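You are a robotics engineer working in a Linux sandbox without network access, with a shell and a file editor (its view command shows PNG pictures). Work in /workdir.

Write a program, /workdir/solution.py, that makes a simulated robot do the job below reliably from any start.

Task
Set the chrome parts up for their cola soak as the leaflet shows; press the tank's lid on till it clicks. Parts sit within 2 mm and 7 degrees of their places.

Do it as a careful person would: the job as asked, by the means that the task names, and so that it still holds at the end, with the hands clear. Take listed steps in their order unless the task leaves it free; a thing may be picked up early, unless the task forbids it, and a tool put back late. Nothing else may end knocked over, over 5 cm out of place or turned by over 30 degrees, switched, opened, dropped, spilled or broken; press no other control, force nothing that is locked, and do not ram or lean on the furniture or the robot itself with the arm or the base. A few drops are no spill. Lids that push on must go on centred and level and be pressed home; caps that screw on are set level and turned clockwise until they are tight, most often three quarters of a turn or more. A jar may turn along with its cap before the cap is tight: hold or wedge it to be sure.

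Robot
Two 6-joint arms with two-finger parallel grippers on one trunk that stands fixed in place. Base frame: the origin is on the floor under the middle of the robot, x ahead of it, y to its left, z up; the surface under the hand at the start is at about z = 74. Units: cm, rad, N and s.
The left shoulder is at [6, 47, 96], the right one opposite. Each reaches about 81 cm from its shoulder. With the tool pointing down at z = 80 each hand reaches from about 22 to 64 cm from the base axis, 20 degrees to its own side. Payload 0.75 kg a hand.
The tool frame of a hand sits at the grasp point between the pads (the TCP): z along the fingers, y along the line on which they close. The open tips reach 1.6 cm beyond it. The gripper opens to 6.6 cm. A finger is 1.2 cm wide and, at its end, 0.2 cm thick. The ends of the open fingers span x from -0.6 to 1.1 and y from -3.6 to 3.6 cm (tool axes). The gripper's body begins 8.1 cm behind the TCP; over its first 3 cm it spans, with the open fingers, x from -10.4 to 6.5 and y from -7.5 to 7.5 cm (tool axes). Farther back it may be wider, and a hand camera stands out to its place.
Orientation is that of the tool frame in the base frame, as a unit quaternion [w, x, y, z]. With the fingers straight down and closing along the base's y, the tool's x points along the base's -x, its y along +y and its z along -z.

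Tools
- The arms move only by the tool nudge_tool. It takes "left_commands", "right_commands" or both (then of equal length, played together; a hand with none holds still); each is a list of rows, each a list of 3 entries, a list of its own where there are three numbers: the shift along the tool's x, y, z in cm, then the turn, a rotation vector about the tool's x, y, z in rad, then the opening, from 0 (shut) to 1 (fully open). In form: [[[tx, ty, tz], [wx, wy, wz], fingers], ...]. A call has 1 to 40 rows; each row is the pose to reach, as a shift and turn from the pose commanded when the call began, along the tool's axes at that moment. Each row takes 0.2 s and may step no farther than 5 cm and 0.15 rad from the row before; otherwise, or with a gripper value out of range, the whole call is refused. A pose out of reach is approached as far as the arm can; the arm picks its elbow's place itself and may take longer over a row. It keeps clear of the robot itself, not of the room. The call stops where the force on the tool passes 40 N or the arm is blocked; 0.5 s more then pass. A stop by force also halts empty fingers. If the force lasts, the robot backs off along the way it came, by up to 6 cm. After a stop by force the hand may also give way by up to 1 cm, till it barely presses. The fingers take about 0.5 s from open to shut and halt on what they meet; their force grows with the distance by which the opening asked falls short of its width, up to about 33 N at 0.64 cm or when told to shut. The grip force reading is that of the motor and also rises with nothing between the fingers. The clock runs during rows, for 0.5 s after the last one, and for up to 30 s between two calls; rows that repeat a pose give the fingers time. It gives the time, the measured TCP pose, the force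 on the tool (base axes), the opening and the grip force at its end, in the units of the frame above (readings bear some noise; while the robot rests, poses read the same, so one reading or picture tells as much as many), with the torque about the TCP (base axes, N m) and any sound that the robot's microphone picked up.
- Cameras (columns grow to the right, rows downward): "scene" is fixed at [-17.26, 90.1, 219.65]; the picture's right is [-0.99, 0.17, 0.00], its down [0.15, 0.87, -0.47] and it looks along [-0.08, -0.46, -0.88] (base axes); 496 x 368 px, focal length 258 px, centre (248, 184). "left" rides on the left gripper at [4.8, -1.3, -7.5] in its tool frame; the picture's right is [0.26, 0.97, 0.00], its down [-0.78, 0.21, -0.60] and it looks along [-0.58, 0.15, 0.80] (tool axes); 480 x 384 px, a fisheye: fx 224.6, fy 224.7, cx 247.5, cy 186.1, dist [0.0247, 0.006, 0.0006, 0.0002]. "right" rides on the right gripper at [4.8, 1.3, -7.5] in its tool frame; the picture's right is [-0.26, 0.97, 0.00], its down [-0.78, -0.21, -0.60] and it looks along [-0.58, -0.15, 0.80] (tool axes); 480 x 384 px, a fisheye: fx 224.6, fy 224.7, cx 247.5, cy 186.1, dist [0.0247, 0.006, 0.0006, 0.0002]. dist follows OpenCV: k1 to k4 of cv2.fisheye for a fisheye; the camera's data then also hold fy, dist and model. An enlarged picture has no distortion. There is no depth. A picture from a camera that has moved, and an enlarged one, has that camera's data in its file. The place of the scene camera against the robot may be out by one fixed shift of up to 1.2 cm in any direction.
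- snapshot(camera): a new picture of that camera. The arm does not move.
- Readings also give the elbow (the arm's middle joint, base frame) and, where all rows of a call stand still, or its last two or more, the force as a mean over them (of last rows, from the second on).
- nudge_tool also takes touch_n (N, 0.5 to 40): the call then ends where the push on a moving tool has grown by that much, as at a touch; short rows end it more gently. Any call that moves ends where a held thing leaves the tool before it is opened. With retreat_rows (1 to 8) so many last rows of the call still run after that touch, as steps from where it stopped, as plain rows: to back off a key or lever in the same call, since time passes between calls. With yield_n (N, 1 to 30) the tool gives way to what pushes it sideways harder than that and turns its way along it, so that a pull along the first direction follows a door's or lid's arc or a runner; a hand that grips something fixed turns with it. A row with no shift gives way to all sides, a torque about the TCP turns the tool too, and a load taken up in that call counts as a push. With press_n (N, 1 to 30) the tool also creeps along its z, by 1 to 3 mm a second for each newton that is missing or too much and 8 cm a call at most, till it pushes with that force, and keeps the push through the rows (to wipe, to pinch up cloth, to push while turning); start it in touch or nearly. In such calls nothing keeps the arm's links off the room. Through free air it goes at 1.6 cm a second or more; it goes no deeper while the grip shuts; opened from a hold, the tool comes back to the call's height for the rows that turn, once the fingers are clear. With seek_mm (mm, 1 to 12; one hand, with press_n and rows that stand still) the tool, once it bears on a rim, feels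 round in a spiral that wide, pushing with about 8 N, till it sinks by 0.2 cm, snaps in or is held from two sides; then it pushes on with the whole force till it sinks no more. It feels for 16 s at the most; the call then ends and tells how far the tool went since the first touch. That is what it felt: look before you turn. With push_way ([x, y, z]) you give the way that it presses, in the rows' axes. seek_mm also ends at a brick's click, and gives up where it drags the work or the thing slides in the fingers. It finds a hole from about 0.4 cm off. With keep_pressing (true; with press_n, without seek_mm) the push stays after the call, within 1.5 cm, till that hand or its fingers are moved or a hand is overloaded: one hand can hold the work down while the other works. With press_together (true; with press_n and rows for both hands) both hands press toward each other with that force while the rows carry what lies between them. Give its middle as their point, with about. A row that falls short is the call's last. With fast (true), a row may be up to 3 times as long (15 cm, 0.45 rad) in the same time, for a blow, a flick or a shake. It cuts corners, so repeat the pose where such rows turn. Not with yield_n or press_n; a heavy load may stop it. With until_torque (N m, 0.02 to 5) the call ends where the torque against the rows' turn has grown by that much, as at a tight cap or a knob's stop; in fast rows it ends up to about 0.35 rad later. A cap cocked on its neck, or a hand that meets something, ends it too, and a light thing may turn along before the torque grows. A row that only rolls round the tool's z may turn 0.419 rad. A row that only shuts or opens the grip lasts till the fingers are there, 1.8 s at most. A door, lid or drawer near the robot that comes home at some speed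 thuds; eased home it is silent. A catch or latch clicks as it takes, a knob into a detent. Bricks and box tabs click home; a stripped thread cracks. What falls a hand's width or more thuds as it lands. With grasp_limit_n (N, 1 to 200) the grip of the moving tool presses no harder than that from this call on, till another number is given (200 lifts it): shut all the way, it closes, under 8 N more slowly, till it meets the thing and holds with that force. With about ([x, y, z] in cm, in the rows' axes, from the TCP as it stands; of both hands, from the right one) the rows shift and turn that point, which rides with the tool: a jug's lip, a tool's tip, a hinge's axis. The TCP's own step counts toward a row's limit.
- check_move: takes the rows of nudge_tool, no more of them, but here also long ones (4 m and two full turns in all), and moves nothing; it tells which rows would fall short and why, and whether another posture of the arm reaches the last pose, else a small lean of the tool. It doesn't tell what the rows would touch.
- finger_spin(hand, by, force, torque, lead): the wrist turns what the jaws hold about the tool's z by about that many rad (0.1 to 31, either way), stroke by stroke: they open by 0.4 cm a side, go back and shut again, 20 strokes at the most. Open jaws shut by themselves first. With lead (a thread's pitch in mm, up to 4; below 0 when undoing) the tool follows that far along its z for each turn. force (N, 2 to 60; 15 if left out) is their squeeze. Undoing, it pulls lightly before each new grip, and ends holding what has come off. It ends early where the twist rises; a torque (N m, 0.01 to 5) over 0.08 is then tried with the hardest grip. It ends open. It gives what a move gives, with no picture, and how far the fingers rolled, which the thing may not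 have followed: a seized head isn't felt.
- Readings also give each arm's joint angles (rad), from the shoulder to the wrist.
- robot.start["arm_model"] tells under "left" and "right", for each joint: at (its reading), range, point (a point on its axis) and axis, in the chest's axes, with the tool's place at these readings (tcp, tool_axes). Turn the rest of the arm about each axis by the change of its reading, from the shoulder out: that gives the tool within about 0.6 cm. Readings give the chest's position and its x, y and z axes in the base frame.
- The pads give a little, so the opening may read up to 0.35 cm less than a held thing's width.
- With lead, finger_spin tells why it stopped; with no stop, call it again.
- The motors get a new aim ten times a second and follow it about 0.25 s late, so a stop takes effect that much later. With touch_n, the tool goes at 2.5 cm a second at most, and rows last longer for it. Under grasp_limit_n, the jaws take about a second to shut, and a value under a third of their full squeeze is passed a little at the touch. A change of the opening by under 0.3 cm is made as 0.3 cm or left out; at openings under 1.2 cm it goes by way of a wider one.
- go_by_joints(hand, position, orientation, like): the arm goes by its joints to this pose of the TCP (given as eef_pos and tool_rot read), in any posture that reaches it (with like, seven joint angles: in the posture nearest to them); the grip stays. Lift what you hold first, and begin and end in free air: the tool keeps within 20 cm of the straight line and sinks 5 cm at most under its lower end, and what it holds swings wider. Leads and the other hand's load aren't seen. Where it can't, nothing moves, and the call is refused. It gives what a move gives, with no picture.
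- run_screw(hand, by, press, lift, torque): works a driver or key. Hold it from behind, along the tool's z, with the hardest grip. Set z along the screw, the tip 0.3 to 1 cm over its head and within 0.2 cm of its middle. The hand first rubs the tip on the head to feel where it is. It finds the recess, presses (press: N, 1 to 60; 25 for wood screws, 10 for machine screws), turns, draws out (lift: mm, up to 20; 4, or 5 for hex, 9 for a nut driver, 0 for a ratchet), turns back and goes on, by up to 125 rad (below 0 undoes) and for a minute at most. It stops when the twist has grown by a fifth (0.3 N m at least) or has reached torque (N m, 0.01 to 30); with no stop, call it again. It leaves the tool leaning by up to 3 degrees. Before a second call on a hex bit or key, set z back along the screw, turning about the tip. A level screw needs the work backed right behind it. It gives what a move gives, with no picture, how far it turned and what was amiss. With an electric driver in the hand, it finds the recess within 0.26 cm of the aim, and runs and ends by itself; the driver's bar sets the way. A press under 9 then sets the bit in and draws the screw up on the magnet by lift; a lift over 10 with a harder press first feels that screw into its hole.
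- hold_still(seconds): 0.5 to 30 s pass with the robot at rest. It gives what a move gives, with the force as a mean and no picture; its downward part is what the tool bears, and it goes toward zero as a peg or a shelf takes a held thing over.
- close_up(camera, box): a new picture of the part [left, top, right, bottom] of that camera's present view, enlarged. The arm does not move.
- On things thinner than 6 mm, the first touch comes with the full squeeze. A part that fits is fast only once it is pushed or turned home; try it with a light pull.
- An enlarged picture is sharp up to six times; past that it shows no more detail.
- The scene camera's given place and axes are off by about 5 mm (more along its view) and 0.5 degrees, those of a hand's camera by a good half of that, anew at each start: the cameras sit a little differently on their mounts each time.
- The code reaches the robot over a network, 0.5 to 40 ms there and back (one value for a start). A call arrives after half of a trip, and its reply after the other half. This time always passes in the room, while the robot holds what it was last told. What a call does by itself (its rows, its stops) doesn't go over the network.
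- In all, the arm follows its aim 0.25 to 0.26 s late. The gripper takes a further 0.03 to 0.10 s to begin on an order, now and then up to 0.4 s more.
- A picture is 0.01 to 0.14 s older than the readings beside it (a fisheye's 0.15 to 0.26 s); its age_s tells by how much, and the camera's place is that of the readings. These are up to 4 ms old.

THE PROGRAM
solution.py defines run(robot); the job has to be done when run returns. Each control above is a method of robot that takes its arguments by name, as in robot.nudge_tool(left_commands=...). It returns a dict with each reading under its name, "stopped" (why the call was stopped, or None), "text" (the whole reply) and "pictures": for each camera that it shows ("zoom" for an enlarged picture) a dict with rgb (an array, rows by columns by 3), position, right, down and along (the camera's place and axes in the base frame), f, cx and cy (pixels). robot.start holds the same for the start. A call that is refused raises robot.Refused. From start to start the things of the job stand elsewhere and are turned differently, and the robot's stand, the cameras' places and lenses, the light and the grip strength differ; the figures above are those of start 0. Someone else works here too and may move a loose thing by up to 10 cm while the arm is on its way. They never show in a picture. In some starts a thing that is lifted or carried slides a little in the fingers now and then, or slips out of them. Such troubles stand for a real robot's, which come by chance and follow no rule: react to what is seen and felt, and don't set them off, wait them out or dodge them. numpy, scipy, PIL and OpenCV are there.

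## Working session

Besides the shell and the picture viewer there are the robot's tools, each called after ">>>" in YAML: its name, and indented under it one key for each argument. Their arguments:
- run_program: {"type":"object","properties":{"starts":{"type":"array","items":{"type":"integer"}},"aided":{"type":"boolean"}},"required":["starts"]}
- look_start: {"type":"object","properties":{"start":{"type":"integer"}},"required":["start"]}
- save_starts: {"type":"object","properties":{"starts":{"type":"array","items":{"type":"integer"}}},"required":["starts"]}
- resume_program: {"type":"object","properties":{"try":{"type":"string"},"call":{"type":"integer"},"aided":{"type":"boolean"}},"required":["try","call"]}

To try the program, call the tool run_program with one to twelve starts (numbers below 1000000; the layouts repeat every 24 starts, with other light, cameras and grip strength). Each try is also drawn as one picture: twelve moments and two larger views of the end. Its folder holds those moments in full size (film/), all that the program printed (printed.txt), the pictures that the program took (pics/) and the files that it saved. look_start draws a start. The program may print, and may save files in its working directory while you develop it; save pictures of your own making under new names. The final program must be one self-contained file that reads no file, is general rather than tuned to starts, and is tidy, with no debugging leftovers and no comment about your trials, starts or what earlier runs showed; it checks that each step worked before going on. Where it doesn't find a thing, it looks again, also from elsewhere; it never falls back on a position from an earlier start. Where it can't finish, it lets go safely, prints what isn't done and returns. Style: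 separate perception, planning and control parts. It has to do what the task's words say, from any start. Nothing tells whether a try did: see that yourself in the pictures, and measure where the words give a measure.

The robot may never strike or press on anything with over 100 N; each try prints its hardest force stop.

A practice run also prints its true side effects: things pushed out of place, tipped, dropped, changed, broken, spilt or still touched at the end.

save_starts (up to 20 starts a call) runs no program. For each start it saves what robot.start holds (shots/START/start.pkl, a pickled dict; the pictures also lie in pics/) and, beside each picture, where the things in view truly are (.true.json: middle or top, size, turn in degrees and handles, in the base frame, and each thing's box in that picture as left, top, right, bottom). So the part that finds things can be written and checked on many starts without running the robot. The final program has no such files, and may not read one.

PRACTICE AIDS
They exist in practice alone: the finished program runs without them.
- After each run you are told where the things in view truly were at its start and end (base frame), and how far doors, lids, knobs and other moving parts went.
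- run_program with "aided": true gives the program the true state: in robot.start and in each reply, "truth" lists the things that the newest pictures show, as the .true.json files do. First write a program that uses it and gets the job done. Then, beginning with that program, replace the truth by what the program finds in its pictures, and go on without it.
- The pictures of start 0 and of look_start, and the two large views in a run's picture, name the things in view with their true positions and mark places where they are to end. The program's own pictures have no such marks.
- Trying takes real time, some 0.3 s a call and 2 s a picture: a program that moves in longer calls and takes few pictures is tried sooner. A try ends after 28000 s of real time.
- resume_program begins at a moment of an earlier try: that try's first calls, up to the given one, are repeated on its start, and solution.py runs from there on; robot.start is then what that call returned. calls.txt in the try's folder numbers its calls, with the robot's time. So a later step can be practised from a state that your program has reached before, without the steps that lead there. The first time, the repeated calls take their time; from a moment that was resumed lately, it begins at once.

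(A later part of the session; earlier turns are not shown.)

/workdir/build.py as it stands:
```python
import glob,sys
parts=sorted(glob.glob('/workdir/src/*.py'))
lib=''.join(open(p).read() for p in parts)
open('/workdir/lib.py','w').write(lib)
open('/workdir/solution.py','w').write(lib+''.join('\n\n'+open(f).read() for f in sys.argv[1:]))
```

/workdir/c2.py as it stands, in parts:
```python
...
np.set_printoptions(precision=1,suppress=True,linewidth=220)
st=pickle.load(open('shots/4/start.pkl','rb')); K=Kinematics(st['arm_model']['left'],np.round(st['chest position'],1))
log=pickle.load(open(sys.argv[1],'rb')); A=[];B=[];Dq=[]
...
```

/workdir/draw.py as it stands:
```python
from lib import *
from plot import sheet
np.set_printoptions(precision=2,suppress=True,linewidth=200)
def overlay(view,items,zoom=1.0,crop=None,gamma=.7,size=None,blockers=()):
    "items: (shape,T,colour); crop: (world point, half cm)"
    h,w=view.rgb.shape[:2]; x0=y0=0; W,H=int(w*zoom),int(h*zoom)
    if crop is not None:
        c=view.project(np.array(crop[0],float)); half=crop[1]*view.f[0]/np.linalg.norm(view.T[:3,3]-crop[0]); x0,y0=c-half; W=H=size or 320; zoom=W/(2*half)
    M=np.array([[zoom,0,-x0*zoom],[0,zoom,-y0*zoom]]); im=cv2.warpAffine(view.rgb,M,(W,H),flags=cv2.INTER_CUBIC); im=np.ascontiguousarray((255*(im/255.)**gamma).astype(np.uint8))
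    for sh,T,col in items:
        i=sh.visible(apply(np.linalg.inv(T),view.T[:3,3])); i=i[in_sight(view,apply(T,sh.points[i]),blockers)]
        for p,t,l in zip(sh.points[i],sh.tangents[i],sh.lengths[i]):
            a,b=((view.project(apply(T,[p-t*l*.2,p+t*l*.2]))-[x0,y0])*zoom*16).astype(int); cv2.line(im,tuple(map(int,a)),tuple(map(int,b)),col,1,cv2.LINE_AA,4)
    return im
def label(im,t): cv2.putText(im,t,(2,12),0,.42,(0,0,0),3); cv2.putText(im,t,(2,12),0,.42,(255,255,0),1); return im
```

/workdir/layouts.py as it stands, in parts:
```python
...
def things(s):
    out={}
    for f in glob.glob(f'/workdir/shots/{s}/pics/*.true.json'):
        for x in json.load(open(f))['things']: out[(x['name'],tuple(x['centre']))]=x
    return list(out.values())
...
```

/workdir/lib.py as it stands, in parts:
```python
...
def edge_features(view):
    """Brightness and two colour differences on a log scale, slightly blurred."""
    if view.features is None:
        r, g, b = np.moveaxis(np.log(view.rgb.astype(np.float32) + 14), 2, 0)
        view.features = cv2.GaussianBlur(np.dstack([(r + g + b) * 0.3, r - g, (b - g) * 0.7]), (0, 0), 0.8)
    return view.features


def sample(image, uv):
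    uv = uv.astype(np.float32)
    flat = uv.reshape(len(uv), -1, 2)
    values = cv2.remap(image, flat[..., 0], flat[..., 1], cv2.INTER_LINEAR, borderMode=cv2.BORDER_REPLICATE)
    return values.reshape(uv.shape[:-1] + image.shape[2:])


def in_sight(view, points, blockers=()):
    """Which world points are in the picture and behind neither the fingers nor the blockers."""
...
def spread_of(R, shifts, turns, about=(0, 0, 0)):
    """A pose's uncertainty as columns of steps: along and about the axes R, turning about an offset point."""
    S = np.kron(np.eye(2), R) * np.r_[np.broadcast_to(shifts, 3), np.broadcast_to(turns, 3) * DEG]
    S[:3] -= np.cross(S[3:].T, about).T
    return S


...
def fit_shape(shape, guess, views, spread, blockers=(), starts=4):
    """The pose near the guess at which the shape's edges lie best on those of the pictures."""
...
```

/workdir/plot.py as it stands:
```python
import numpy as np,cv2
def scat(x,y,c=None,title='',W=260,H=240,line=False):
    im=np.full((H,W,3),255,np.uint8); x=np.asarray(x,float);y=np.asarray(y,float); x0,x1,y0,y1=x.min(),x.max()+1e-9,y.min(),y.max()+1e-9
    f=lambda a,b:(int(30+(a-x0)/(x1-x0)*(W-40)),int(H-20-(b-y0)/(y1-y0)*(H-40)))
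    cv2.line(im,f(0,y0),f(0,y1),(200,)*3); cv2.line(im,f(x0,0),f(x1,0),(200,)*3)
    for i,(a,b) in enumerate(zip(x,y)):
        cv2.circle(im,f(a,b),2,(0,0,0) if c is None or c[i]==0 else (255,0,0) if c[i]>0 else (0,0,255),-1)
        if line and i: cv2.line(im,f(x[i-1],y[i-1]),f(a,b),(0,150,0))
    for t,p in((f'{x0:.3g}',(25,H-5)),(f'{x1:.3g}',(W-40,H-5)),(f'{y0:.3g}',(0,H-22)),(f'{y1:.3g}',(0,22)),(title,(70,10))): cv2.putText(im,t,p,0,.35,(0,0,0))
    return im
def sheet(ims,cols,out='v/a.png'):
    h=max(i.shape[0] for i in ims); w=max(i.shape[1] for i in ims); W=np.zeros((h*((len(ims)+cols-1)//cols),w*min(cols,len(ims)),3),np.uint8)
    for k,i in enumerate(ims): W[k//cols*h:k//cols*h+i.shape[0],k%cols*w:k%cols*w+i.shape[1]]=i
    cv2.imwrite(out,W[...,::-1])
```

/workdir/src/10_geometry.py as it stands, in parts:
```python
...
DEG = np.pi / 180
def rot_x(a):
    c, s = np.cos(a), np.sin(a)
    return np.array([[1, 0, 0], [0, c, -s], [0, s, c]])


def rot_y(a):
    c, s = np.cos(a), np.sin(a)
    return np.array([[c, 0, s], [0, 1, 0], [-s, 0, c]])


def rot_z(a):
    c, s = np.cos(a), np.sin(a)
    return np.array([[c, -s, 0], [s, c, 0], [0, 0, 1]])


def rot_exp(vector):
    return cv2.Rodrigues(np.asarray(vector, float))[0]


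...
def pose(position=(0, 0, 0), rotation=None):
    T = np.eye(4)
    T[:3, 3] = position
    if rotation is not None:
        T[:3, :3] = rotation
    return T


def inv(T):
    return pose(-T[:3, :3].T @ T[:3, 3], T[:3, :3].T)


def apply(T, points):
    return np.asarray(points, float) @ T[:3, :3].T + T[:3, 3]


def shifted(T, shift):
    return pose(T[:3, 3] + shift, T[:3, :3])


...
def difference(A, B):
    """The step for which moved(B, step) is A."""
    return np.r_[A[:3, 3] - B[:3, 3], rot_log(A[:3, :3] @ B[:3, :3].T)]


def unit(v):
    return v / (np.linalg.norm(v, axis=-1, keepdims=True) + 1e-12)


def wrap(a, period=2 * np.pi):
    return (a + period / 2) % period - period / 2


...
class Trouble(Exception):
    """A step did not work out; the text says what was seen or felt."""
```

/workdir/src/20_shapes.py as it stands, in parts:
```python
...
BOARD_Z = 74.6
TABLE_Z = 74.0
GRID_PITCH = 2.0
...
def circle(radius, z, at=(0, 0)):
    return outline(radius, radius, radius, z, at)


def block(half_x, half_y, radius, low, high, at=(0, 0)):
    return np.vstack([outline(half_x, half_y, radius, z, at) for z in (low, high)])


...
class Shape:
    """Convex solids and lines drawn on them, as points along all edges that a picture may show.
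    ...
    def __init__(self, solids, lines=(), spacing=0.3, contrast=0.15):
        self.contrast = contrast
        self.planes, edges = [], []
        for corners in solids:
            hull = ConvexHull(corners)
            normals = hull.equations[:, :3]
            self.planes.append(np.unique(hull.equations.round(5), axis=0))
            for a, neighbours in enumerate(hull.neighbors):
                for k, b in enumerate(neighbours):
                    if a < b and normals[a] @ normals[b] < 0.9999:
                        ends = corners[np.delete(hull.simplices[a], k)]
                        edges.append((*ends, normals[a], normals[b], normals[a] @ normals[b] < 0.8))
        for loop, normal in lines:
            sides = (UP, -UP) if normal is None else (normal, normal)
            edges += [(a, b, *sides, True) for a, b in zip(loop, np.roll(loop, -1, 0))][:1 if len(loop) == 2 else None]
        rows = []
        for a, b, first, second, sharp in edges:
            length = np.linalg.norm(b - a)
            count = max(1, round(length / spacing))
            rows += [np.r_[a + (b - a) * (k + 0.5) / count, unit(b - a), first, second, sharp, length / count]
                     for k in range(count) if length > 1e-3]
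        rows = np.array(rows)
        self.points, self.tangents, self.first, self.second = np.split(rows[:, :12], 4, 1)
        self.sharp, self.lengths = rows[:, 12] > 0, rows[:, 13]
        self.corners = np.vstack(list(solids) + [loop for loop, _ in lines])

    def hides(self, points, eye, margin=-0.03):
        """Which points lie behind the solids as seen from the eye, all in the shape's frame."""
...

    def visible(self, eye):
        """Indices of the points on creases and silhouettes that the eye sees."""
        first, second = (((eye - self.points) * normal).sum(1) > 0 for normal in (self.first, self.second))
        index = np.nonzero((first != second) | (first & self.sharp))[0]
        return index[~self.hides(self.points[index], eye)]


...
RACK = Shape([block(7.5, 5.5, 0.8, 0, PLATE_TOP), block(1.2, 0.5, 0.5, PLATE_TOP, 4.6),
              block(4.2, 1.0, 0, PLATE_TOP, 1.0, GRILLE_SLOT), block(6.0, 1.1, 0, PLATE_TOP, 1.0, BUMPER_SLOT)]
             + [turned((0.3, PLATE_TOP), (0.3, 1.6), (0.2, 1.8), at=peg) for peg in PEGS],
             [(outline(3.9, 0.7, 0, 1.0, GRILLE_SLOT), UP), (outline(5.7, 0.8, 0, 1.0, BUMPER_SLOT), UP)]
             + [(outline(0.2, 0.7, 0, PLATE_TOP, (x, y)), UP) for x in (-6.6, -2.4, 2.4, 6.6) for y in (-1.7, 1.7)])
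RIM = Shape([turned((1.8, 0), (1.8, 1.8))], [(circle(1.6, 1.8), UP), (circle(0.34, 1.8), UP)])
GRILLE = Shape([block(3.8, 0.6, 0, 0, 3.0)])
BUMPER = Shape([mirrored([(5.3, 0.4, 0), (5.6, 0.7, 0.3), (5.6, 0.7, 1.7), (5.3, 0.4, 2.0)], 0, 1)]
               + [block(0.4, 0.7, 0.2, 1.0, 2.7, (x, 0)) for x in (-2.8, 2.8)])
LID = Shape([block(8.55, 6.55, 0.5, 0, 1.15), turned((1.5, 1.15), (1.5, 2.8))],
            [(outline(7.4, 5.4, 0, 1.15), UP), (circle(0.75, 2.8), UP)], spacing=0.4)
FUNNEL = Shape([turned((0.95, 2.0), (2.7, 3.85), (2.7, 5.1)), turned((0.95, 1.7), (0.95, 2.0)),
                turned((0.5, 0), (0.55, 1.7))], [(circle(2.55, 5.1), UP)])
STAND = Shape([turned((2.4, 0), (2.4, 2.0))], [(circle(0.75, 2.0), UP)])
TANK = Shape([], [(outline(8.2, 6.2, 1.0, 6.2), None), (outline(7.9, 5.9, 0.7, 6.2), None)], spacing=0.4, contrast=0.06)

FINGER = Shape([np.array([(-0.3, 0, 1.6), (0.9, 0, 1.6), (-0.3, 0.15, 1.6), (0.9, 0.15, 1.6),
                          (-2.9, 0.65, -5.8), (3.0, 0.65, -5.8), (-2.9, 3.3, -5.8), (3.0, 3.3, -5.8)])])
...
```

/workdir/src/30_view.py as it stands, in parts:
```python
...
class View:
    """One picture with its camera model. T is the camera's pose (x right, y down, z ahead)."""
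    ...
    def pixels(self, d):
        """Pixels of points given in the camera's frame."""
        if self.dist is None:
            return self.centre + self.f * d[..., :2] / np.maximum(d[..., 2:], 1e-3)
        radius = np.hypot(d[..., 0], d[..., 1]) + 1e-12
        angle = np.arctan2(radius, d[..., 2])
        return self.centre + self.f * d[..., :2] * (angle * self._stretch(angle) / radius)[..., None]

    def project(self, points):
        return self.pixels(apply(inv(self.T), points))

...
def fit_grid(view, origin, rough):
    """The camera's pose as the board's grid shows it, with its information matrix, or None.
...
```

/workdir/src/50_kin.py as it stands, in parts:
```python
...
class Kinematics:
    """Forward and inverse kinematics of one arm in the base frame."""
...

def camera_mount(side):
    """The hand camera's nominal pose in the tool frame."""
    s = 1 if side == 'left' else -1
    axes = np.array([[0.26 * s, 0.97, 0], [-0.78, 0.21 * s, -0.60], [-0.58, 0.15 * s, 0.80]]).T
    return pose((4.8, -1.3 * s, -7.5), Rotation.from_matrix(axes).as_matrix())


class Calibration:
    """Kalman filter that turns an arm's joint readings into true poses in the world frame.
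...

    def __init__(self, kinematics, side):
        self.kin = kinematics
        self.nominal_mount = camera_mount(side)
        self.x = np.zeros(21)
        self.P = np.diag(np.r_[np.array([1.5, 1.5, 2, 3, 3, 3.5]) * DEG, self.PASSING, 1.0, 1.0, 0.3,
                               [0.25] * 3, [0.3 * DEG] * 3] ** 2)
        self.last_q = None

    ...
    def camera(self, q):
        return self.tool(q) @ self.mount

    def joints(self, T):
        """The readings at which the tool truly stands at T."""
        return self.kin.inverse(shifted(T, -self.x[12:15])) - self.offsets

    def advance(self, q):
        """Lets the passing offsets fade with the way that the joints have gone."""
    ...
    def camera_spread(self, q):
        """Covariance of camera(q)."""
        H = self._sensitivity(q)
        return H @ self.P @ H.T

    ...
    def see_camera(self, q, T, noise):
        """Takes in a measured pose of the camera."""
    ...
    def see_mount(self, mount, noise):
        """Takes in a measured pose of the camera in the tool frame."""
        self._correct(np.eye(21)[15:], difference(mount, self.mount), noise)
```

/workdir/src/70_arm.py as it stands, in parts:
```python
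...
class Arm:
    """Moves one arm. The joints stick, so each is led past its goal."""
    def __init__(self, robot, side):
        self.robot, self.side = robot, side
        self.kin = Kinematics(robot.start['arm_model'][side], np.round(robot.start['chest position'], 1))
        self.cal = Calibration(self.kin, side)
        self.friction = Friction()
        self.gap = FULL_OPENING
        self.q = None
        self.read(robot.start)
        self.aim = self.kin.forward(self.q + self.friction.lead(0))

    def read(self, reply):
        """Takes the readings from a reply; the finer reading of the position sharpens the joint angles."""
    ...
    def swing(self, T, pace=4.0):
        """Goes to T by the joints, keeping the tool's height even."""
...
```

View /workdir/v/a.png

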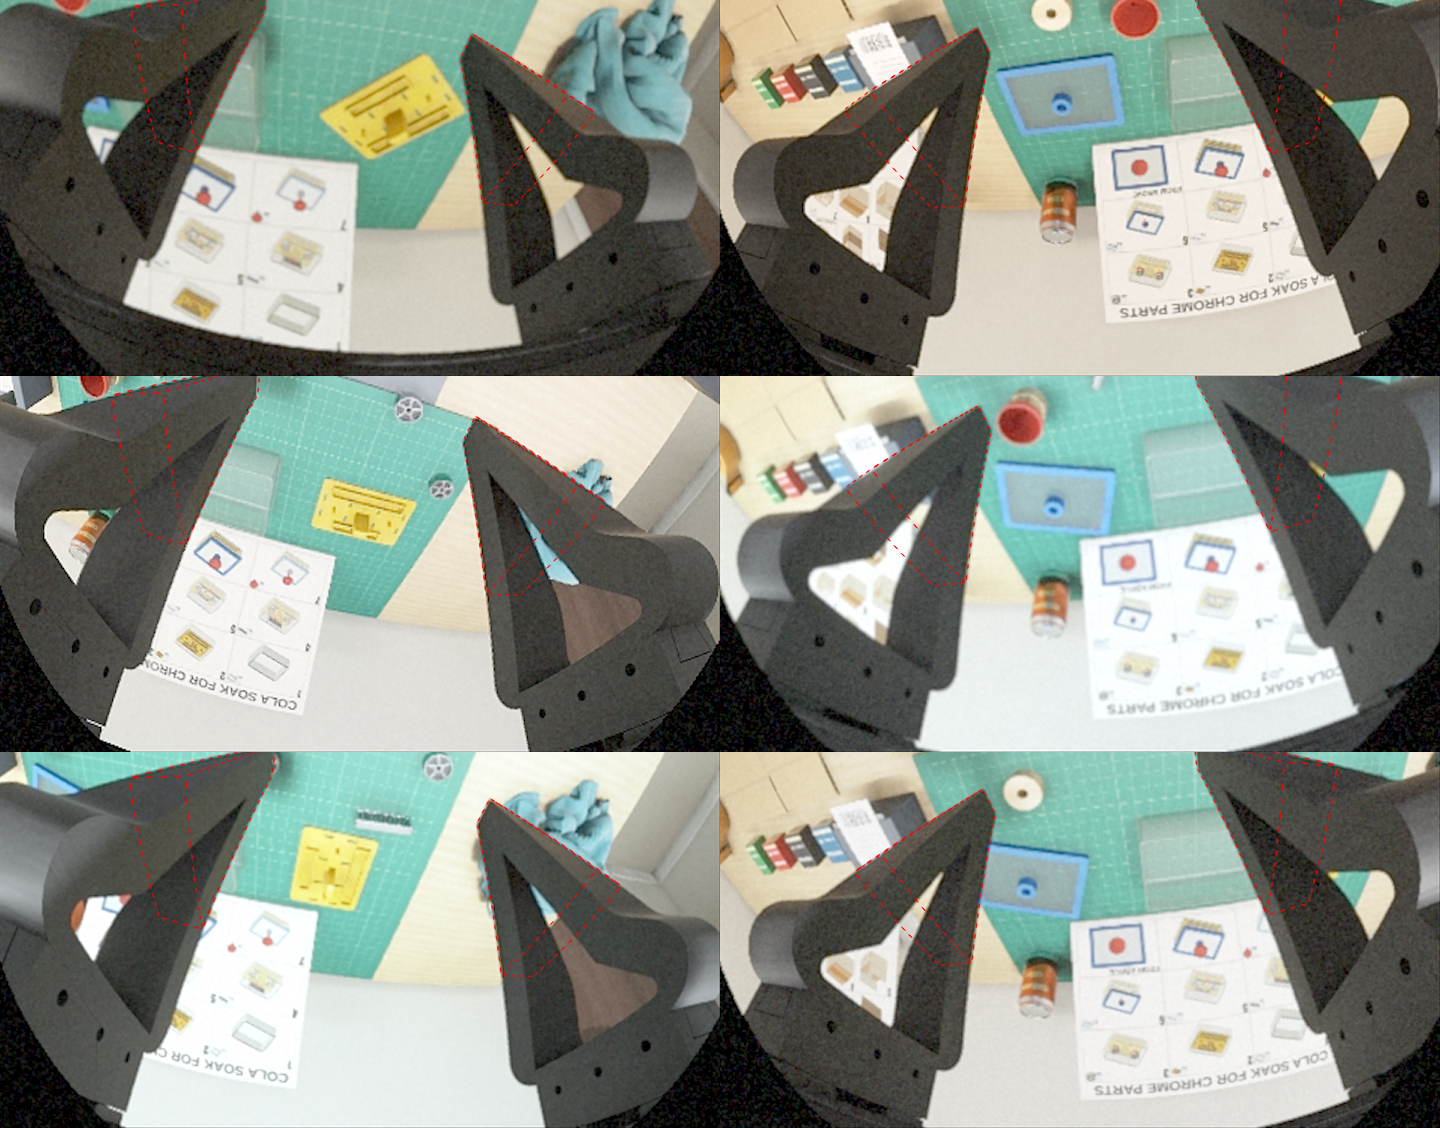

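```bash
cd /workdir; python3 - <<'E'
import pickle,numpy as np
st=pickle.load(open('shots/4/start.pkl','rb')); print(st['arm_model']['left']['range'],st['arm_model']['right']['range'])
p='/workdir/src/20_shapes.py'; s=open(p).read()
s=s[:s.index("FINGER = Shape(")]
s+='''TANK_WALLS = Shape([block(8.2, 0.15, 0, 0, 6.2, (0, y)) for y in (-6.05, 6.05)]
                   + [block(0.15, 6.2, 0, 0, 6.2, (x, 0)) for x in (-8.05, 8.05)], spacing=1.0)

# The hand, in the tool frame. A finger's frame is shifted outward by half of the opening.
FINGERTIP = np.array([(-0.2, 0, 1.6), (0.8, 0, 1.6), (-0.2, 0.03, 1.6), (0.8, 0.03, 1.6),
                      (-1.87, 0.48, -3), (2.14, 0.48, -3), (-1.87, 1.61, -3), (1.88, 1.61, -3)])
OPEN_TIPS = Shape([(FINGERTIP + [0, 3.35, 0]) * [1, side, 1] for side in (1, -1)], contrast=0.3)
FINGER = Shape([np.vstack([FINGERTIP, [(x, 1.9, -3) for x in (-1.87, 1.88)], [(0.3, 0.15, 1.6)]]),
                np.vstack([block(2.0, 0.7, 0, -3, -3, (0.1, 1.2)), block(2.9, 1.0, 0, -8, -4.8, (0.05, 1.7))])],
               spacing=0.5)
WRIST = Shape([block(2.3, 7.5, 0, -10, -7.5), block(4.2, 2.4, 0, -13.5, -9, (-6.4, 0)),
               block(2.2, 2.7, 0, -10, -7.1, (4.5, 0)), block(3.6, 3.6, 0, -23, -10)], spacing=1.5)


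def hand_parts(tool, gap):
    """The hand's shapes with their poses; the second finger is the mirror image of the first."""
    return [(FINGER, tool @ pose((0, side * gap / 2, 0), np.diag([1, side, 1]))) for side in (1, -1)] + [(WRIST, tool)]
'''
s=s.replace('''    def visible(self, eye):''','''    def distance(self, points):
        """A lower bound of each point's distance from the solids; below zero inside them."""
        return np.min([(points @ planes[:, :3].T + planes[:, 3]).max(1) for planes in self.planes], 0)

    def visible(self, eye):''')
open(p,'w').write(s)
p='/workdir/src/50_kin.py'; s=open(p).read()
s=s.replace('''

def camera_mount(side):''','''

def strain(q):
    """How near a posture is to the ends of the arm's reach and to its singular poses; inf beyond them."""
    if not (0.55 < q[2] < 2.9 and 0.3 < q[4] < 2.1 and abs(q[3]) < 2.2 and abs(q[5]) < 2.93 and q[1] < 1.2):
        return np.inf
    return ((max(0, 0.95 - q[2]) / 0.35) ** 2 + (max(0, 0.8 - q[4]) / 0.5) ** 2 + (q[3] / 1.5) ** 2
            + (max(0, abs(q[5]) - 2.6) / 0.35) ** 2 + (max(0, q[4] - 1.85) / 0.25) ** 2)


def camera_mount(side):''')
s=s.replace("def __init__(self, kinematics, side):\n        self.kin = kinematics","def __init__(self, kinematics, side, shift_spread=0.4):\n        self.kin = kinematics").replace("self.PASSING, 1.0, 1.0, 0.3,","self.PASSING, shift_spread, shift_spread, 0.3,")
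open(p,'w').write(s)
E
cat > dev_survey.py <<'E'
import pickle
def aimed(arm, eye, target):
    ahead=unit(np.asarray(target,float)-eye); x=unit(np.cross(ahead,[0.01,0,1.])); R=np.stack([x,np.cross(ahead,x),ahead],1)
    return [pose(eye,R@rot_z(roll)@rot_x(-up))@inv(arm.cal.mount) for roll in np.arange(0,360,15)*DEG for up in np.array([10,20,30])*DEG]
def run(robot):
    A=[Arm(robot,s) for s in('left','right')]; D=rot_y(np.pi); log=[]
    for a,g in zip(A,(1,-1)): a.swing(pose((27,36*g,102),rot_z(-g*.5)@D))
    for a,g in zip(A,(1,-1)):
        for x,y in ((42,36),(57,34),(57,19),(54,4),(44,15),(34,4),(34,22)):
            eye=np.array([x,y*g,98.]); C=[]
            for T in aimed(a,eye,(x,y*g,75)):
                q=a.cal.joints(T); pts=np.vstack([apply(P,sh.corners) for sh,P in hand_parts(T,6.6)])
                if pts[:,2].min()>86.5 and pts[:,0].max()<69: C.append((strain(q)+.15*abs(q-a.q).sum()+.5*np.arccos(-T[2,2])*0+ .8*np.arccos(-(T@a.cal.mount)[2,2]),T))
            c,T=min(C,key=lambda c:c[0]); st=a.swing(T)
            if st or c>3: print(x,y,g,c,st)
            a.read(robot.hold_still(seconds=.5)); r=robot.snapshot(camera=a.side)
            log.append(dict(side=a.side,q=a.q,pic=r['pictures'][a.side]))
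        a.swing(pose((27,36*g,102),rot_z(-g*.5)@D))
    pickle.dump(dict(log=log,start={k:v for k,v in robot.start.items() if k!='pictures'}),open('survey.pkl','wb'))
E
python3 build.py dev_survey.py
```

```text
[[-3.05433, 3.05433], [-1.81514, 1.22173], [0.0, 0.0], [0.03491, 3.10669], [-3.05433, 3.05433], [-1.8326, 2.19911], [-3.05433, 3.05433]] [[-3.05433, 3.05433], [-1.81514, 1.22173], [0.0, 0.0], [0.03491, 3.10669], [-3.05433, 3.05433], [-1.8326, 2.19911], [-3.05433, 3.05433]]
```

>>> run_program:
  starts: [5,9]

```text
start 5: the program ran to its end; ended at 70 s after 46 calls; force stops 0; side effects: none; picture: runs/015_start5/film.png
truly, at the start (base frame, cm): yellow soak rack middle [61.4, 18.3, 76.9], turned -81.0 degrees; large chrome rim middle [41.8, 33.2, 75.3], turned -4.0 degrees; large chrome rim middle [33.4, 21.6, 74.9], turned -74.0 degrees; large chrome grille middle [36.3, 0.3, 75.9], turned -5.0 degrees; long chrome bumper middle [42.2, -14.5, 75.9], turned -32.0 degrees; small red funnel middle [35.4, -28.8, 75.6], turned 82.0 degrees; blue tank lid middle [59.8, -27.5, 76.0], turned -90.0 degrees; wooden funnel stand middle [45.3, -25.5, 75.6], turned -90.0 degrees; glass soak tank middle [57.8, -4.0, 77.7], turned -90.0 degrees; shipping label middle [45.5, -48.0, 81.5], turned -90.0 degrees; green project board middle [64.8, -4.0, 74.3], turned -90.0 degrees; label feeder middle [48.1, -48.0, 77.7], turned -90.0 degrees
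truly, at the end (base frame, cm): yellow soak rack middle [61.4, 18.3, 76.9], turned -81.0 degrees; large chrome rim middle [41.8, 33.2, 75.3], turned -4.0 degrees; large chrome rim middle [33.4, 21.6, 74.9], turned -74.0 degrees; large chrome grille middle [36.3, 0.3, 75.9], turned -5.0 degrees; long chrome bumper middle [42.2, -14.5, 75.9], turned -32.0 degrees; small red funnel middle [35.4, -28.8, 75.6], turned 82.0 degrees; blue tank lid middle [59.8, -27.5, 76.0], turned -90.0 degrees; shipping label middle [45.5, -48.0, 81.5], turned -90.0 degrees; wooden funnel stand middle [45.3, -25.5, 75.6], turned -90.0 degrees; label feeder middle [48.1, -48.0, 77.7], turned -90.0 degrees; teal club t-shirt middle [50.5, 49.1, 78.1], its own corners (two of the hem, then the upper outer ends) [[36.9, 53.5, 74.2], [50.5, 50.9, 74.1], [41.9, 41.4, 74.3], [43.5, 57.0, 74.1]], the middle of its top edge [64.4, 48.2, 74.9], 13% lying open; brown carton left wall middle [28.0, -64.0, 74.8], turned to 2.0 degrees (shut 90.0, open 0.0); brown carton left bottom flap middle [19.5, -64.0, 74.8], turned to 0.0 degrees (shut 90.0, open 0.0); brown carton left top flap middle [36.5, -64.0, 74.8], turned to 0.0 degrees (shut 90.0, open 0.0); brown carton middle [28.0, -67.5, 74.2], turned -90.0 degrees; brown carton front bottom flap middle [19.1, -67.5, 74.2], turned to 0.0 degrees (shut 90.0, open 0.0)
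truly, parts that move: brown carton left wall turns from 90 (shut) to 0 (open) degrees: 2 at the start, 2 to 2 on the way, 2 at the end; brown carton left bottom flap turns from 90 (shut) to 0 (open) degrees: 0 at the start, 0 to 0 on the way, 0 at the end; brown carton left top flap turns from 90 (shut) to 0 (open) degrees: 0 at the start, 0 to 0 on the way, 0 at the end; brown carton front bottom flap turns from 90 (shut) to 0 (open) degrees: 0 at the start, 0 to 0 on the way, 0 at the end; brown carton front top flap turns from 90 (shut) to 0 (open) degrees: 0 at the start, 0 to 0 on the way, 0 at the end

start 9: the program ran to its end; ended at 69 s after 46 calls; force stops 0; side effects: none; picture: runs/015_start9/film.png
truly, at the start (base frame, cm): yellow soak rack middle [60.8, 25.1, 76.9], turned -115.0 degrees; large chrome rim middle [52.4, 41.7, 75.5], turned -89.0 degrees; large chrome rim middle [29.5, 13.4, 74.9], turned 142.0 degrees; large chrome grille middle [42.1, -2.9, 76.1], turned 172.0 degrees; long chrome bumper middle [34.7, -15.2, 74.7], turned -107.0 degrees; small red funnel middle [38.6, 6.9, 77.1], turned 81.0 degrees; blue tank lid middle [59.0, -15.4, 76.0], turned -108.0 degrees; wooden funnel stand middle [45.3, -15.5, 75.6], turned -90.0 degrees; shipping label middle [45.5, -38.0, 81.5], turned -90.0 degrees; glass soak tank middle [57.8, 6.0, 77.7], turned -90.0 degrees; label feeder middle [48.1, -38.0, 77.7], turned -90.0 degrees; green project board middle [64.8, 6.0, 74.3], turned -90.0 degrees
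truly, at the end (base frame, cm): yellow soak rack middle [60.8, 25.1, 76.9], turned -115.0 degrees; large chrome rim middle [52.4, 41.7, 75.5], turned -89.0 degrees; large chrome rim middle [29.5, 13.4, 74.9], turned 142.0 degrees; large chrome grille middle [42.1, -2.9, 76.1], turned 172.0 degrees; long chrome bumper middle [34.7, -15.2, 74.7], turned -107.0 degrees; small red funnel middle [38.6, 6.9, 77.1], turned 81.0 degrees; blue tank lid middle [59.0, -15.4, 76.0], turned -108.0 degrees; shipping label middle [45.5, -38.0, 81.5], turned -90.0 degrees; label feeder middle [48.1, -38.0, 77.7], turned -90.0 degrees; brown carton left wall middle [28.0, -54.0, 74.8], turned to 2.0 degrees (shut 90.0, open 0.0); brown carton left bottom flap middle [19.5, -54.0, 74.8], turned to 0.0 degrees (shut 90.0, open 0.0); brown carton left top flap middle [36.5, -54.0, 74.8], turned to 0.0 degrees (shut 90.0, open 0.0); brown carton middle [28.0, -57.5, 74.2], turned -90.0 degrees; brown carton front bottom flap middle [19.1, -57.5, 74.2], turned to 0.0 degrees (shut 90.0, open 0.0); brown carton front top flap middle [36.9, -57.5, 74.2], turned to 0.0 degrees (shut 90.0, open 0.0); blue rim set box middle [48.0, -52.5, 75.5], turned -90.0 degrees
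truly, parts that move: brown carton left wall turns from 90 (shut) to 0 (open) degrees: 2 at the start, 2 to 2 on the way, 2 at the end; brown carton left bottom flap turns from 90 (shut) to 0 (open) degrees: 0 at the start, 0 to 0 on the way, 0 at the end; brown carton left top flap turns from 90 (shut) to 0 (open) degrees: 0 at the start, 0 to 0 on the way, 0 at the end; brown carton front bottom flap turns from 90 (shut) to 0 (open) degrees: 0 at the start, 0 to 0 on the way, 0 at the end; brown carton front top flap turns from 90 (shut) to 0 (open) degrees: 0 at the start, 0 to 0 on the way, 0 at the end
```

```bash
cd /workdir; cat > src/55_calibrate.py <<'E'


GRID_NOISE = np.diag([0.02] * 3 + [0.0005] * 3) ** 2


class Shot:
    """A hand camera's picture with the joint readings and the opening at which it was taken."""

    def __init__(self, picture, q, gap):
        self.picture, self.q, self.gap = picture, q, gap

    def view(self, cal, camera=None):
        view = View(self.picture, cal.camera(self.q) if camera is None else camera)
        view.blockers = [(shape, T, 0.08) for shape, T in hand_parts(view.T @ inv(cal.mount), self.gap)]
        return view


def anchor(cal, shot, origin):
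    """Corrects the calibration by the grid in a picture; tells whether the grid was found."""
    cal.advance(shot.q)
    spread = cal.camera_spread(shot.q)
    view = shot.view(cal)
    for rough in (False, True)[int(np.trace(spread[:3, :3]) > 0.5 ** 2):]:
        found = fit_grid(view, origin, rough)
        if found:
            noise = np.linalg.inv(found[1]) + GRID_NOISE
            miss = difference(found[0], view.T)
            if miss @ np.linalg.solve(spread + noise + 16 * GRID_NOISE, miss) < 60:
                cal.see_camera(shot.q, found[0], noise)
                return True
    return False


def calibrate_arm(kinematics, side, shots):
    """An arm's calibration against the grid, up to a shift by whole heavy lines, and each shot's camera pose."""
    nominal = inv(camera_mount(side))
    tips = fit_shape(OPEN_TIPS, nominal, [View(shot.picture, np.eye(4)) for shot in shots[:6]],
                     spread_of(np.eye(3), 0.25, 0.3, -nominal[:3, 3]))
    for first in range(len(shots)):
        cal = Calibration(kinematics, side)
        cal.see_mount(inv(tips.T), np.diag([0.05] * 3 + [0.3 * DEG] * 3) ** 2)
        cameras = {}
        for shot in (shots[first:] + shots[:first]) * 2:
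            if shot not in cameras and anchor(cal, shot, (0, 0)):
                cameras[shot] = cal.camera(shot.q)
        if len(cameras) >= 0.6 * len(shots):
            return cal, cameras
    raise Trouble(f'the {side} camera does not make out the grid on the board')


def calibrate(arms, shots):
    """Calibrates both arms in one world frame; returns a crossing of heavy grid lines and the views."""
    results = [calibrate_arm(arm.kin, arm.side, shots[arm]) for arm in arms]
    period = 5 * GRID_PITCH
    phase = np.mean([np.exp(-2j * np.pi * cal.x[12:14] / period) for cal, _ in results], 0)
    origin = np.angle(phase) * period / (2 * np.pi)
    views = []
    for arm, (cal, cameras) in zip(arms, results):
        shift = np.r_[wrap(cal.x[12:14] + origin, period) - cal.x[12:14], 0]
        cal.x[12:15] += shift
        arm.cal = cal
        views += [shot.view(cal, shifted(camera, shift)) for shot, camera in cameras.items()]
    return origin, views
E
python3 - <<'E'
p='/workdir/src/50_kin.py'; s=open(p).read()
s=s.replace(", side, shift_spread=0.4):",", side):").replace("shift_spread, shift_spread, 0.3,","5.0, 5.0, 0.3,")
open(p,'w').write(s)
E
python3 build.py; cat > sv.py <<'E'
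from draw import *
import pickle,glob,time,os,re
from layouts import things
class A: pass
def load(path):
    D=pickle.load(open(path,'rb')); arms=[]; shots={}
    for side in('left','right'):
        a=A(); a.side=side; a.kin=Kinematics(D['start']['arm_model'][side],np.round(D['start']['chest position'],1)); arms.append(a)
        shots[a]=[Shot(e['pic'],e['q'],6.6) for e in D['log'] if e['side']==side]
    origin,views=calibrate(arms,shots)
    s=int(re.search(r'start(\d+)',path)[1]); tr=[t for t in things(s%24) if 'size' in t]
    yc=[t for t in tr if t['name'].endswith('tank')][0]['centre'][1]
    off=wrap(origin-[39.8,yc],10)   # world = base + off
    return arms,origin,views,tr,off
if __name__=='__main__':
    ims=[]
    for f in sorted(glob.glob('runs/*/survey.pkl'))[-2:]:
        t=time.time(); arms,origin,views,tr,off=load(f); print(f,len(views),off,time.time()-t,[(np.degrees(a.cal.x[:6]),a.cal.x[12:18]) for a in arms])
        ims+=[cv2.resize(v.rgb,None,fx=.7,fy=.7,interpolation=cv2.INTER_AREA) for v in views[::1][:10]]
    sheet(ims,5)
E
python3 sv.py
```

```text
runs/015_start5/survey.pkl 14 [-0.17 -0.02] 0.7469499111175537 [(array([-0.22,  0.11, -0.06,  0.53,  0.75, -1.51]), array([ 0.04,  0.05, -0.01, -0.31, -0.07,  0.  ])), (array([-0.1 ,  0.34, -0.33,  0.18,  0.78, -1.45]), array([-0.04, -0.05, -0.02, -0.08, -0.04, -0.18]))]
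runs/015_start9/survey.pkl 13 [-0.18  0.19] 0.7701623439788818 [(array([ 0.01, -0.03,  0.32, -0.68,  1.28,  2.77]), array([ 0.34,  0.05, -0.08, -0.21,  0.03,  0.2 ])), (array([-0.16,  0.02, -0.05,  1.19, -0.65,  1.94]), array([-0.34, -0.05,  0.  , -0.05,  0.19, -0.32]))]
```

View /workdir/v/a.png

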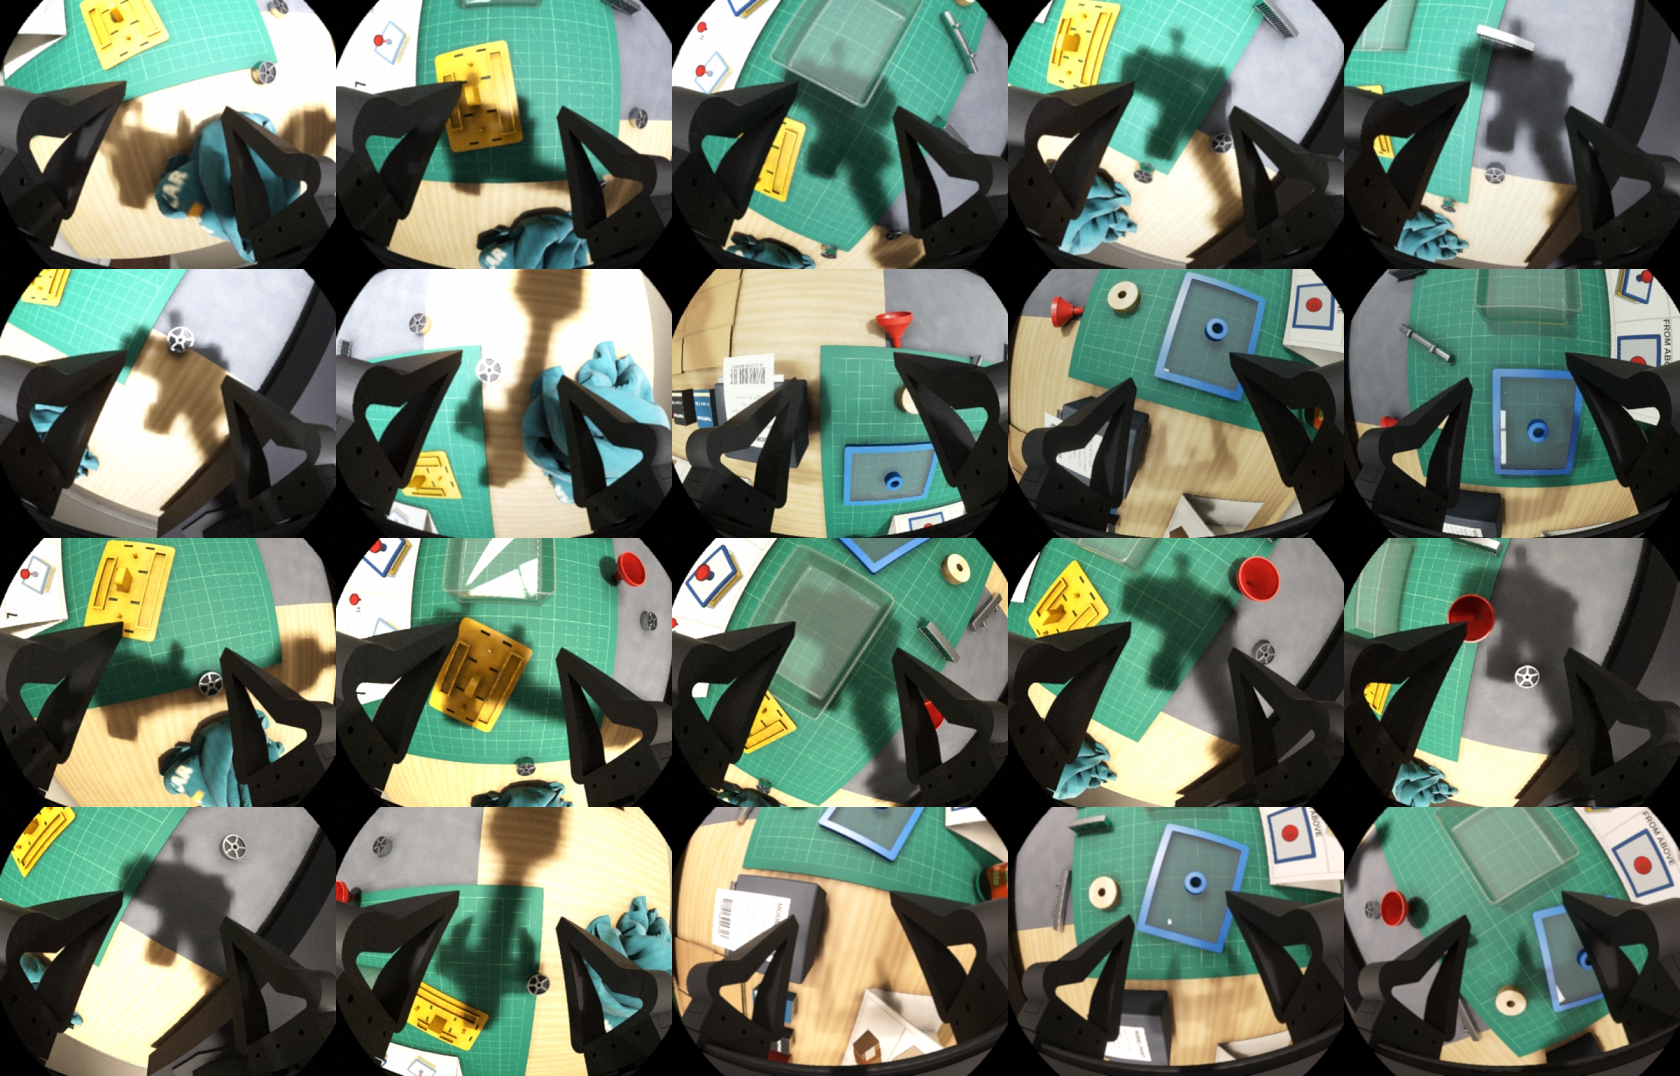

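```bash
cd /workdir; cat > src/40_find.py <<'E'


# ======================================================================================
# Perception: finding things
# ======================================================================================

def colour_masks(rgb):
    """For each colour of the job, which pixels have it."""
    r, g, b = np.moveaxis(np.asarray(rgb, np.float32) + 4, -1, 0)
    green = (g > 1.22 * r) & (g > 1.03 * b)
    return dict(green=green, yellow=(r > 1.9 * b) & (g > 1.5 * b) & (r > 0.9 * g), red=(r > 1.7 * g) & (r > 1.7 * b),
                blue=(b > 1.15 * r) & (b > 1.1 * g), wood=(r > 1.05 * b) & (r > 0.97 * g) & (r < 1.7 * g),
                grey=~green & (np.maximum(r, g) < 1.45 * b) & (b < 1.45 * r), glass=g > 0.97 * r)


def sight_mask(view):
    """1 where a picture shows the room, 0 where it shows the hand or lies outside the lens's circle."""
    height, width = view.rgb.shape[:2]
    uv = np.dstack(np.meshgrid(np.arange(1.5, width, 4), np.arange(1.5, height, 4)))
    seen = in_sight(view, apply(view.T, 30 * view.rays(uv.reshape(-1, 2)))).reshape(uv.shape[:2])
    return cv2.resize(cv2.erode(seen.astype(np.float32), np.ones((3, 3))), (width, height))


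def edge_directions(view, faint):
    """A picture's edges as the cosine and sine of twice their bearing in the world, and its sight mask.

    Edges within the board's green count for little, unless faint edges are looked for."""
    features = edge_features(view)
    gx, gy = (cv2.Sobel(features, cv2.CV_32F, *order, scale=0.25) for order in ((1, 0), (0, 1)))
    a, b = (gx * gx - gy * gy).sum(2), 2 * (gx * gy).sum(2)
    rise = np.sqrt(np.hypot(a, b))
    row, col = np.nonzero(rise > 0.03)
    uv, angle = np.stack([col, row], 1), 0.5 * np.arctan2(b, a)[row, col]
    normal = np.stack([np.cos(angle), np.sin(angle)], 1)
    pick = [cv2.remap(rise, *(np.dstack(np.meshgrid(*map(np.arange, rise.shape[::-1]))) * 0).T) for _ in ()]
    around = [ndimage.map_coordinates(rise, (uv + side * normal).T[::-1], order=1) for side in (1, -1)]
    peak = rise[row, col] >= np.maximum(*around)
    uv, normal, row, col = uv[peak], normal[peak], row[peak], col[peak]
    strength = rise[row, col] ** 2 / (rise[row, col] ** 2 + (0.07 if faint else 0.16) ** 2)
    if not faint:
        green = colour_masks(cv2.blur(view.rgb, (2, 2)))['green'].astype(np.uint8)
        strength *= 1 - 0.75 * cv2.erode(green, np.ones((5, 5), np.uint8))[row, col]
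    plane = np.cross(view.rays(uv), view.rays(uv + normal[:, ::-1] * [1, -1])) @ view.T[:3, :3].T
    bearing = 2 * np.arctan2(plane[:, 0], -plane[:, 1])
    mask = sight_mask(view)
    field = np.zeros(rise.shape + (2,), np.float32)
    field[row, col] = np.stack([np.cos(bearing), np.sin(bearing)], 1) * (strength * (mask[row, col] > 0.9))[:, None]
    blur = np.clip(0.17 * view.f[0] / (view.T[2, 3] - BOARD_Z), 1.5, 6)
    field = (cv2.GaussianBlur(field, (0, 0), blur) - cv2.GaussianBlur(field, (0, 0), 3.5 * blur)) * 3.2 * blur
    return np.dstack([field / np.maximum(1, np.linalg.norm(field, axis=2, keepdims=True)), mask])


class Overhead:
    """The edges of several views, merged as seen from above at any height over the ground."""

    CELL = 0.25

    def __init__(self, views, low, high, ground, faint=False):
        self.views = [(view, edge_directions(view, faint)) for view in views]
        x, y = np.meshgrid(np.arange(low[0], high[0], self.CELL), np.arange(low[1], high[1], self.CELL), indexing='ij')
        self.spots = np.dstack([x, y, ground(x, y)])
        self.layers = {}

    def layer(self, level):
        if level not in self.layers:
            points = (self.spots + [0, 0, level * 0.5]).astype(np.float32)
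            total = np.zeros(points.shape, np.float32)
            for view, field in self.views:
                rays = points - view.T[:3, 3].astype(np.float32)
                steep = np.clip(-unit(rays)[..., 2] * 2.5 - 1.3, 0, 1)
                if steep.any():
                    uv = view.pixels(rays @ view.T[:3, :3].astype(np.float32)).astype(np.float32)
                    values = cv2.remap(field, uv, None, cv2.INTER_LINEAR)
                    values[..., :2] *= values[..., 2:]
                    total += values * steep[..., None]
            self.layers[level] = total[..., :2] / (total[..., 2:] + 0.25)
        return self.layers[level]

    def matches(self, shape, rest, period, taken, count):
        """The best places of a shape that rests in a given way, as (score, pose); taken tells where not to look."""
        index = shape.visible(apply(inv(rest), [0.01, 0.02, 40]))
        points, tangents = apply(rest, shape.points[index]), shape.tangents[index] @ rest[:3, :3].T
        weights = shape.lengths[index] * np.hypot(tangents[:, 0], tangents[:, 1])
        levels = np.round(points[:, 2] / 0.5).astype(int)
        radius = np.hypot(points[:, 0], points[:, 1]).max()
        half = int(radius / self.CELL) + 2
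        yaws = np.linspace(0, period, int(period * radius / 0.4) + 1, endpoint=False)
        scores = np.zeros((len(yaws),) + self.spots.shape[:2], np.float32)
        for score, yaw in zip(scores, yaws):
            cells = np.round(points @ rot_z(yaw).T / self.CELL).astype(int) + half
            bearing = 2 * (np.arctan2(tangents[:, 1], tangents[:, 0]) + yaw)
            for level in set(levels):
                for channel, part in enumerate((np.cos(bearing), np.sin(bearing))):
                    kernel = np.zeros((2 * half + 1,) * 2, np.float32)
                    np.add.at(kernel, (cells[:, 0], cells[:, 1]), part * weights * (levels == level) / weights.sum())
                    score += cv2.filter2D(self.layer(level)[..., channel], -1, kernel, borderType=cv2.BORDER_CONSTANT)
        best = np.where(taken(self.spots), 0, scores.max(0))
        peaks = np.argwhere((best == ndimage.maximum_filter(best, 9)) & (best > 0.05))
        peaks = sorted(map(tuple, peaks), key=lambda cell: -best[cell])[:count]
        return [(best[cell], pose(self.spots[cell], rot_z(yaws[scores[:, cell[0], cell[1]].argmax()])) @ rest)
                for cell in peaks]


class Board:
    """The green board's near and side edges, found in the views, and the height of the ground."""

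    def __init__(self, views, origin):
        self.origin = origin
        x, y = np.meshgrid(origin[0] + np.arange(21, 69, GRID_PITCH), origin[1] + np.arange(-59, 60, GRID_PITCH),
                           indexing='ij')
        points = np.dstack([x, y, np.full(x.shape, BOARD_Z)]).reshape(-1, 3)
        votes = np.zeros(len(points))
        for view in views:
            seen = in_sight(view, points) & (unit(view.T[:3, 3] - points)[:, 2] > 0.5)
            green = colour_masks(sample(cv2.blur(view.rgb, (5, 5)), view.project(points[seen])[:, None])[:, 0])['green']
            votes[seen] += np.where(green, 1, -0.6)
        votes = np.sign(votes).reshape(x.shape)
        near = np.cumsum(votes[::-1, abs(y[0]) < 25].sum(1))[::-1].argmax()
        run = np.r_[0, np.cumsum(votes[near:].sum(0))]
        right, left = np.unravel_index(np.triu(run - run[:, None]).argmax(), (len(run),) * 2)
        self.near, self.right, self.left = x[near, 0] - 1, y[0, right] - 1, y[0, left - 1] + 1

    def beyond(self, x, y):
        """How far a spot lies outside the board; below zero on it."""
        return np.maximum(self.near - x, np.maximum(y - self.left, self.right - y))

    def ground(self, x, y, ramp=1e-3):
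        return BOARD_Z + (TABLE_Z - BOARD_Z) * np.clip(self.beyond(x, y) / ramp, 0, 1)

    def rested(self, shape, T):
        """T lowered and tilted till the shape rests on the ground, over the board's edge as the case may be."""
        points = apply(T, np.vstack([shape.corners, shape.points]))
        arms = points[:, :2] - apply(T, shape.middle)[:2]
        lifts = self.ground(points[:, 0], points[:, 1]) - points[:, 2]
        low = points[:, 2] < points[:, 2].min() + 0.7
        arms, lifts = arms[low], lifts[low]
        if np.ptp(self.ground(points[low, 0], points[low, 1])) > 0.3:
            plane = linprog([1, 0, 0], -np.c_[np.ones(len(arms)), arms], -lifts,
                            bounds=[(None, None), (-0.35, 0.35), (-0.35, 0.35)]).x
            foot = np.r_[apply(T, shape.middle)[:2], points[:, 2].min()]
            return pose(foot + [0, 0, plane[0]], rot_exp([plane[2], -plane[1], 0])) @ shifted(T, -foot)
        return shifted(T, [0, 0, lifts.max()])
E
sed -i '/pick = \[cv2.remap/d' src/40_find.py
python3 - <<'E'
p='/workdir/src/20_shapes.py'; s=open(p).read()
s=s.replace("""for loop, _ in lines])
""","""for loop, _ in lines])
        self.middle = (self.corners.max(0) + self.corners.min(0)) / 2
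""")
s+='''

def resting(shape, rotation):
    """The pose in which a shape, turned so, stands on z = 0 with its middle over the origin."""
    return pose(-np.r_[(rotation @ shape.middle)[:2], (shape.corners @ rotation[2]).min()], rotation)
'''
open(p,'w').write(s)
E
python3 build.py; cat > d1.py <<'E'
from sv import *
import sys
def truthT(t,off): return pose((t['centre'][0]+off[0],t['centre'][1]+off[1],t['foot_top_z'][0]),rot_z(t['yaw']*DEG))
for f in sorted(glob.glob('runs/*/survey.pkl'))[-2:]:
    arms,origin,views,tr,off=load(f); t0=time.time(); B=Board(views,origin); print(f,B.near,B.right,B.left)
    O=Overhead(views,(22,B.right-4),(70,B.left+7),lambda x,y:B.ground(x,y,3)); OF=Overhead(views,(38,-20),(70,22),B.ground,True); print('t',time.time()-t0)
    I=np.eye(3)
    for n,sh,R,per,o in(('tank',TANK,I,np.pi,OF),('rack',RACK,I,2*np.pi,O),('lid',LID,I,np.pi,O),('stand',STAND,I,0,O),('funnel',FUNNEL,I,0,O),('funnel',FUNNEL,rot_y(63*DEG),2*np.pi,O),('rim',RIM,I,0,O),('grille',GRILLE,I,np.pi,O),('grille',GRILLE,rot_x(np.pi/2),np.pi,O),('bumper',BUMPER,I,np.pi,O),('bumper',BUMPER,rot_x(np.pi/2),2*np.pi,O)):
        t0=time.time(); rest=resting(sh,R) if n!='tank' else np.eye(4); M=o.matches(sh,rest,per,lambda s:False,4)
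        near=lambda T:min((np.linalg.norm(apply(T,sh.middle)[:2]-off-t['centre'][:2]),t['name'].split()[-1]) for t in tr)
        print(n,round(R[2,2]),f'{time.time()-t0:.1f}s',' | '.join(f'{s:.2f} {near(T)[1]} {near(T)[0]:.1f}' for s,T in M))
    ims=[]
    for l in(2,4,6):
        L=O.layer(l); hsv=np.dstack([(np.arctan2(L[...,1],L[...,0])/np.pi*90%180),np.full(L.shape[:2],200),np.clip(np.linalg.norm(L,axis=2)*400,0,255)]).astype(np.uint8); ims.append(cv2.resize(cv2.cvtColor(hsv,cv2.COLOR_HSV2RGB)[::-1,::-1],None,fx=2,fy=2))
sheet(ims,2)
E
python3 d1.py
```

```text
Traceback (most recent call last):
  File "/workdir/d1.py", line 5, in <module>
    arms,origin,views,tr,off=load(f); t0=time.time(); B=Board(views,origin); print(f,B.near,B.right,B.left)
                                                        ~~~~~^^^^^^^^^^^^^^
  File "/workdir/lib.py", line 608, in __init__
    green = colour_masks(sample(cv2.blur(view.rgb, (5, 5)), view.project(points[seen])[:, None])[:, 0])['green']
                         ~~~~~~^^^^^^^^^^^^^^^^^^^^^^^^^^^^^^^^^^^^^^^^^^^^^^^^^^^^^^^^^^^^^^^^^
  File "/workdir/lib.py", line 376, in sample
    flat = uv.reshape(len(uv), -1, 2)
ValueError: cannot reshape array of size 0 into shape (0,newaxis,2)
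```

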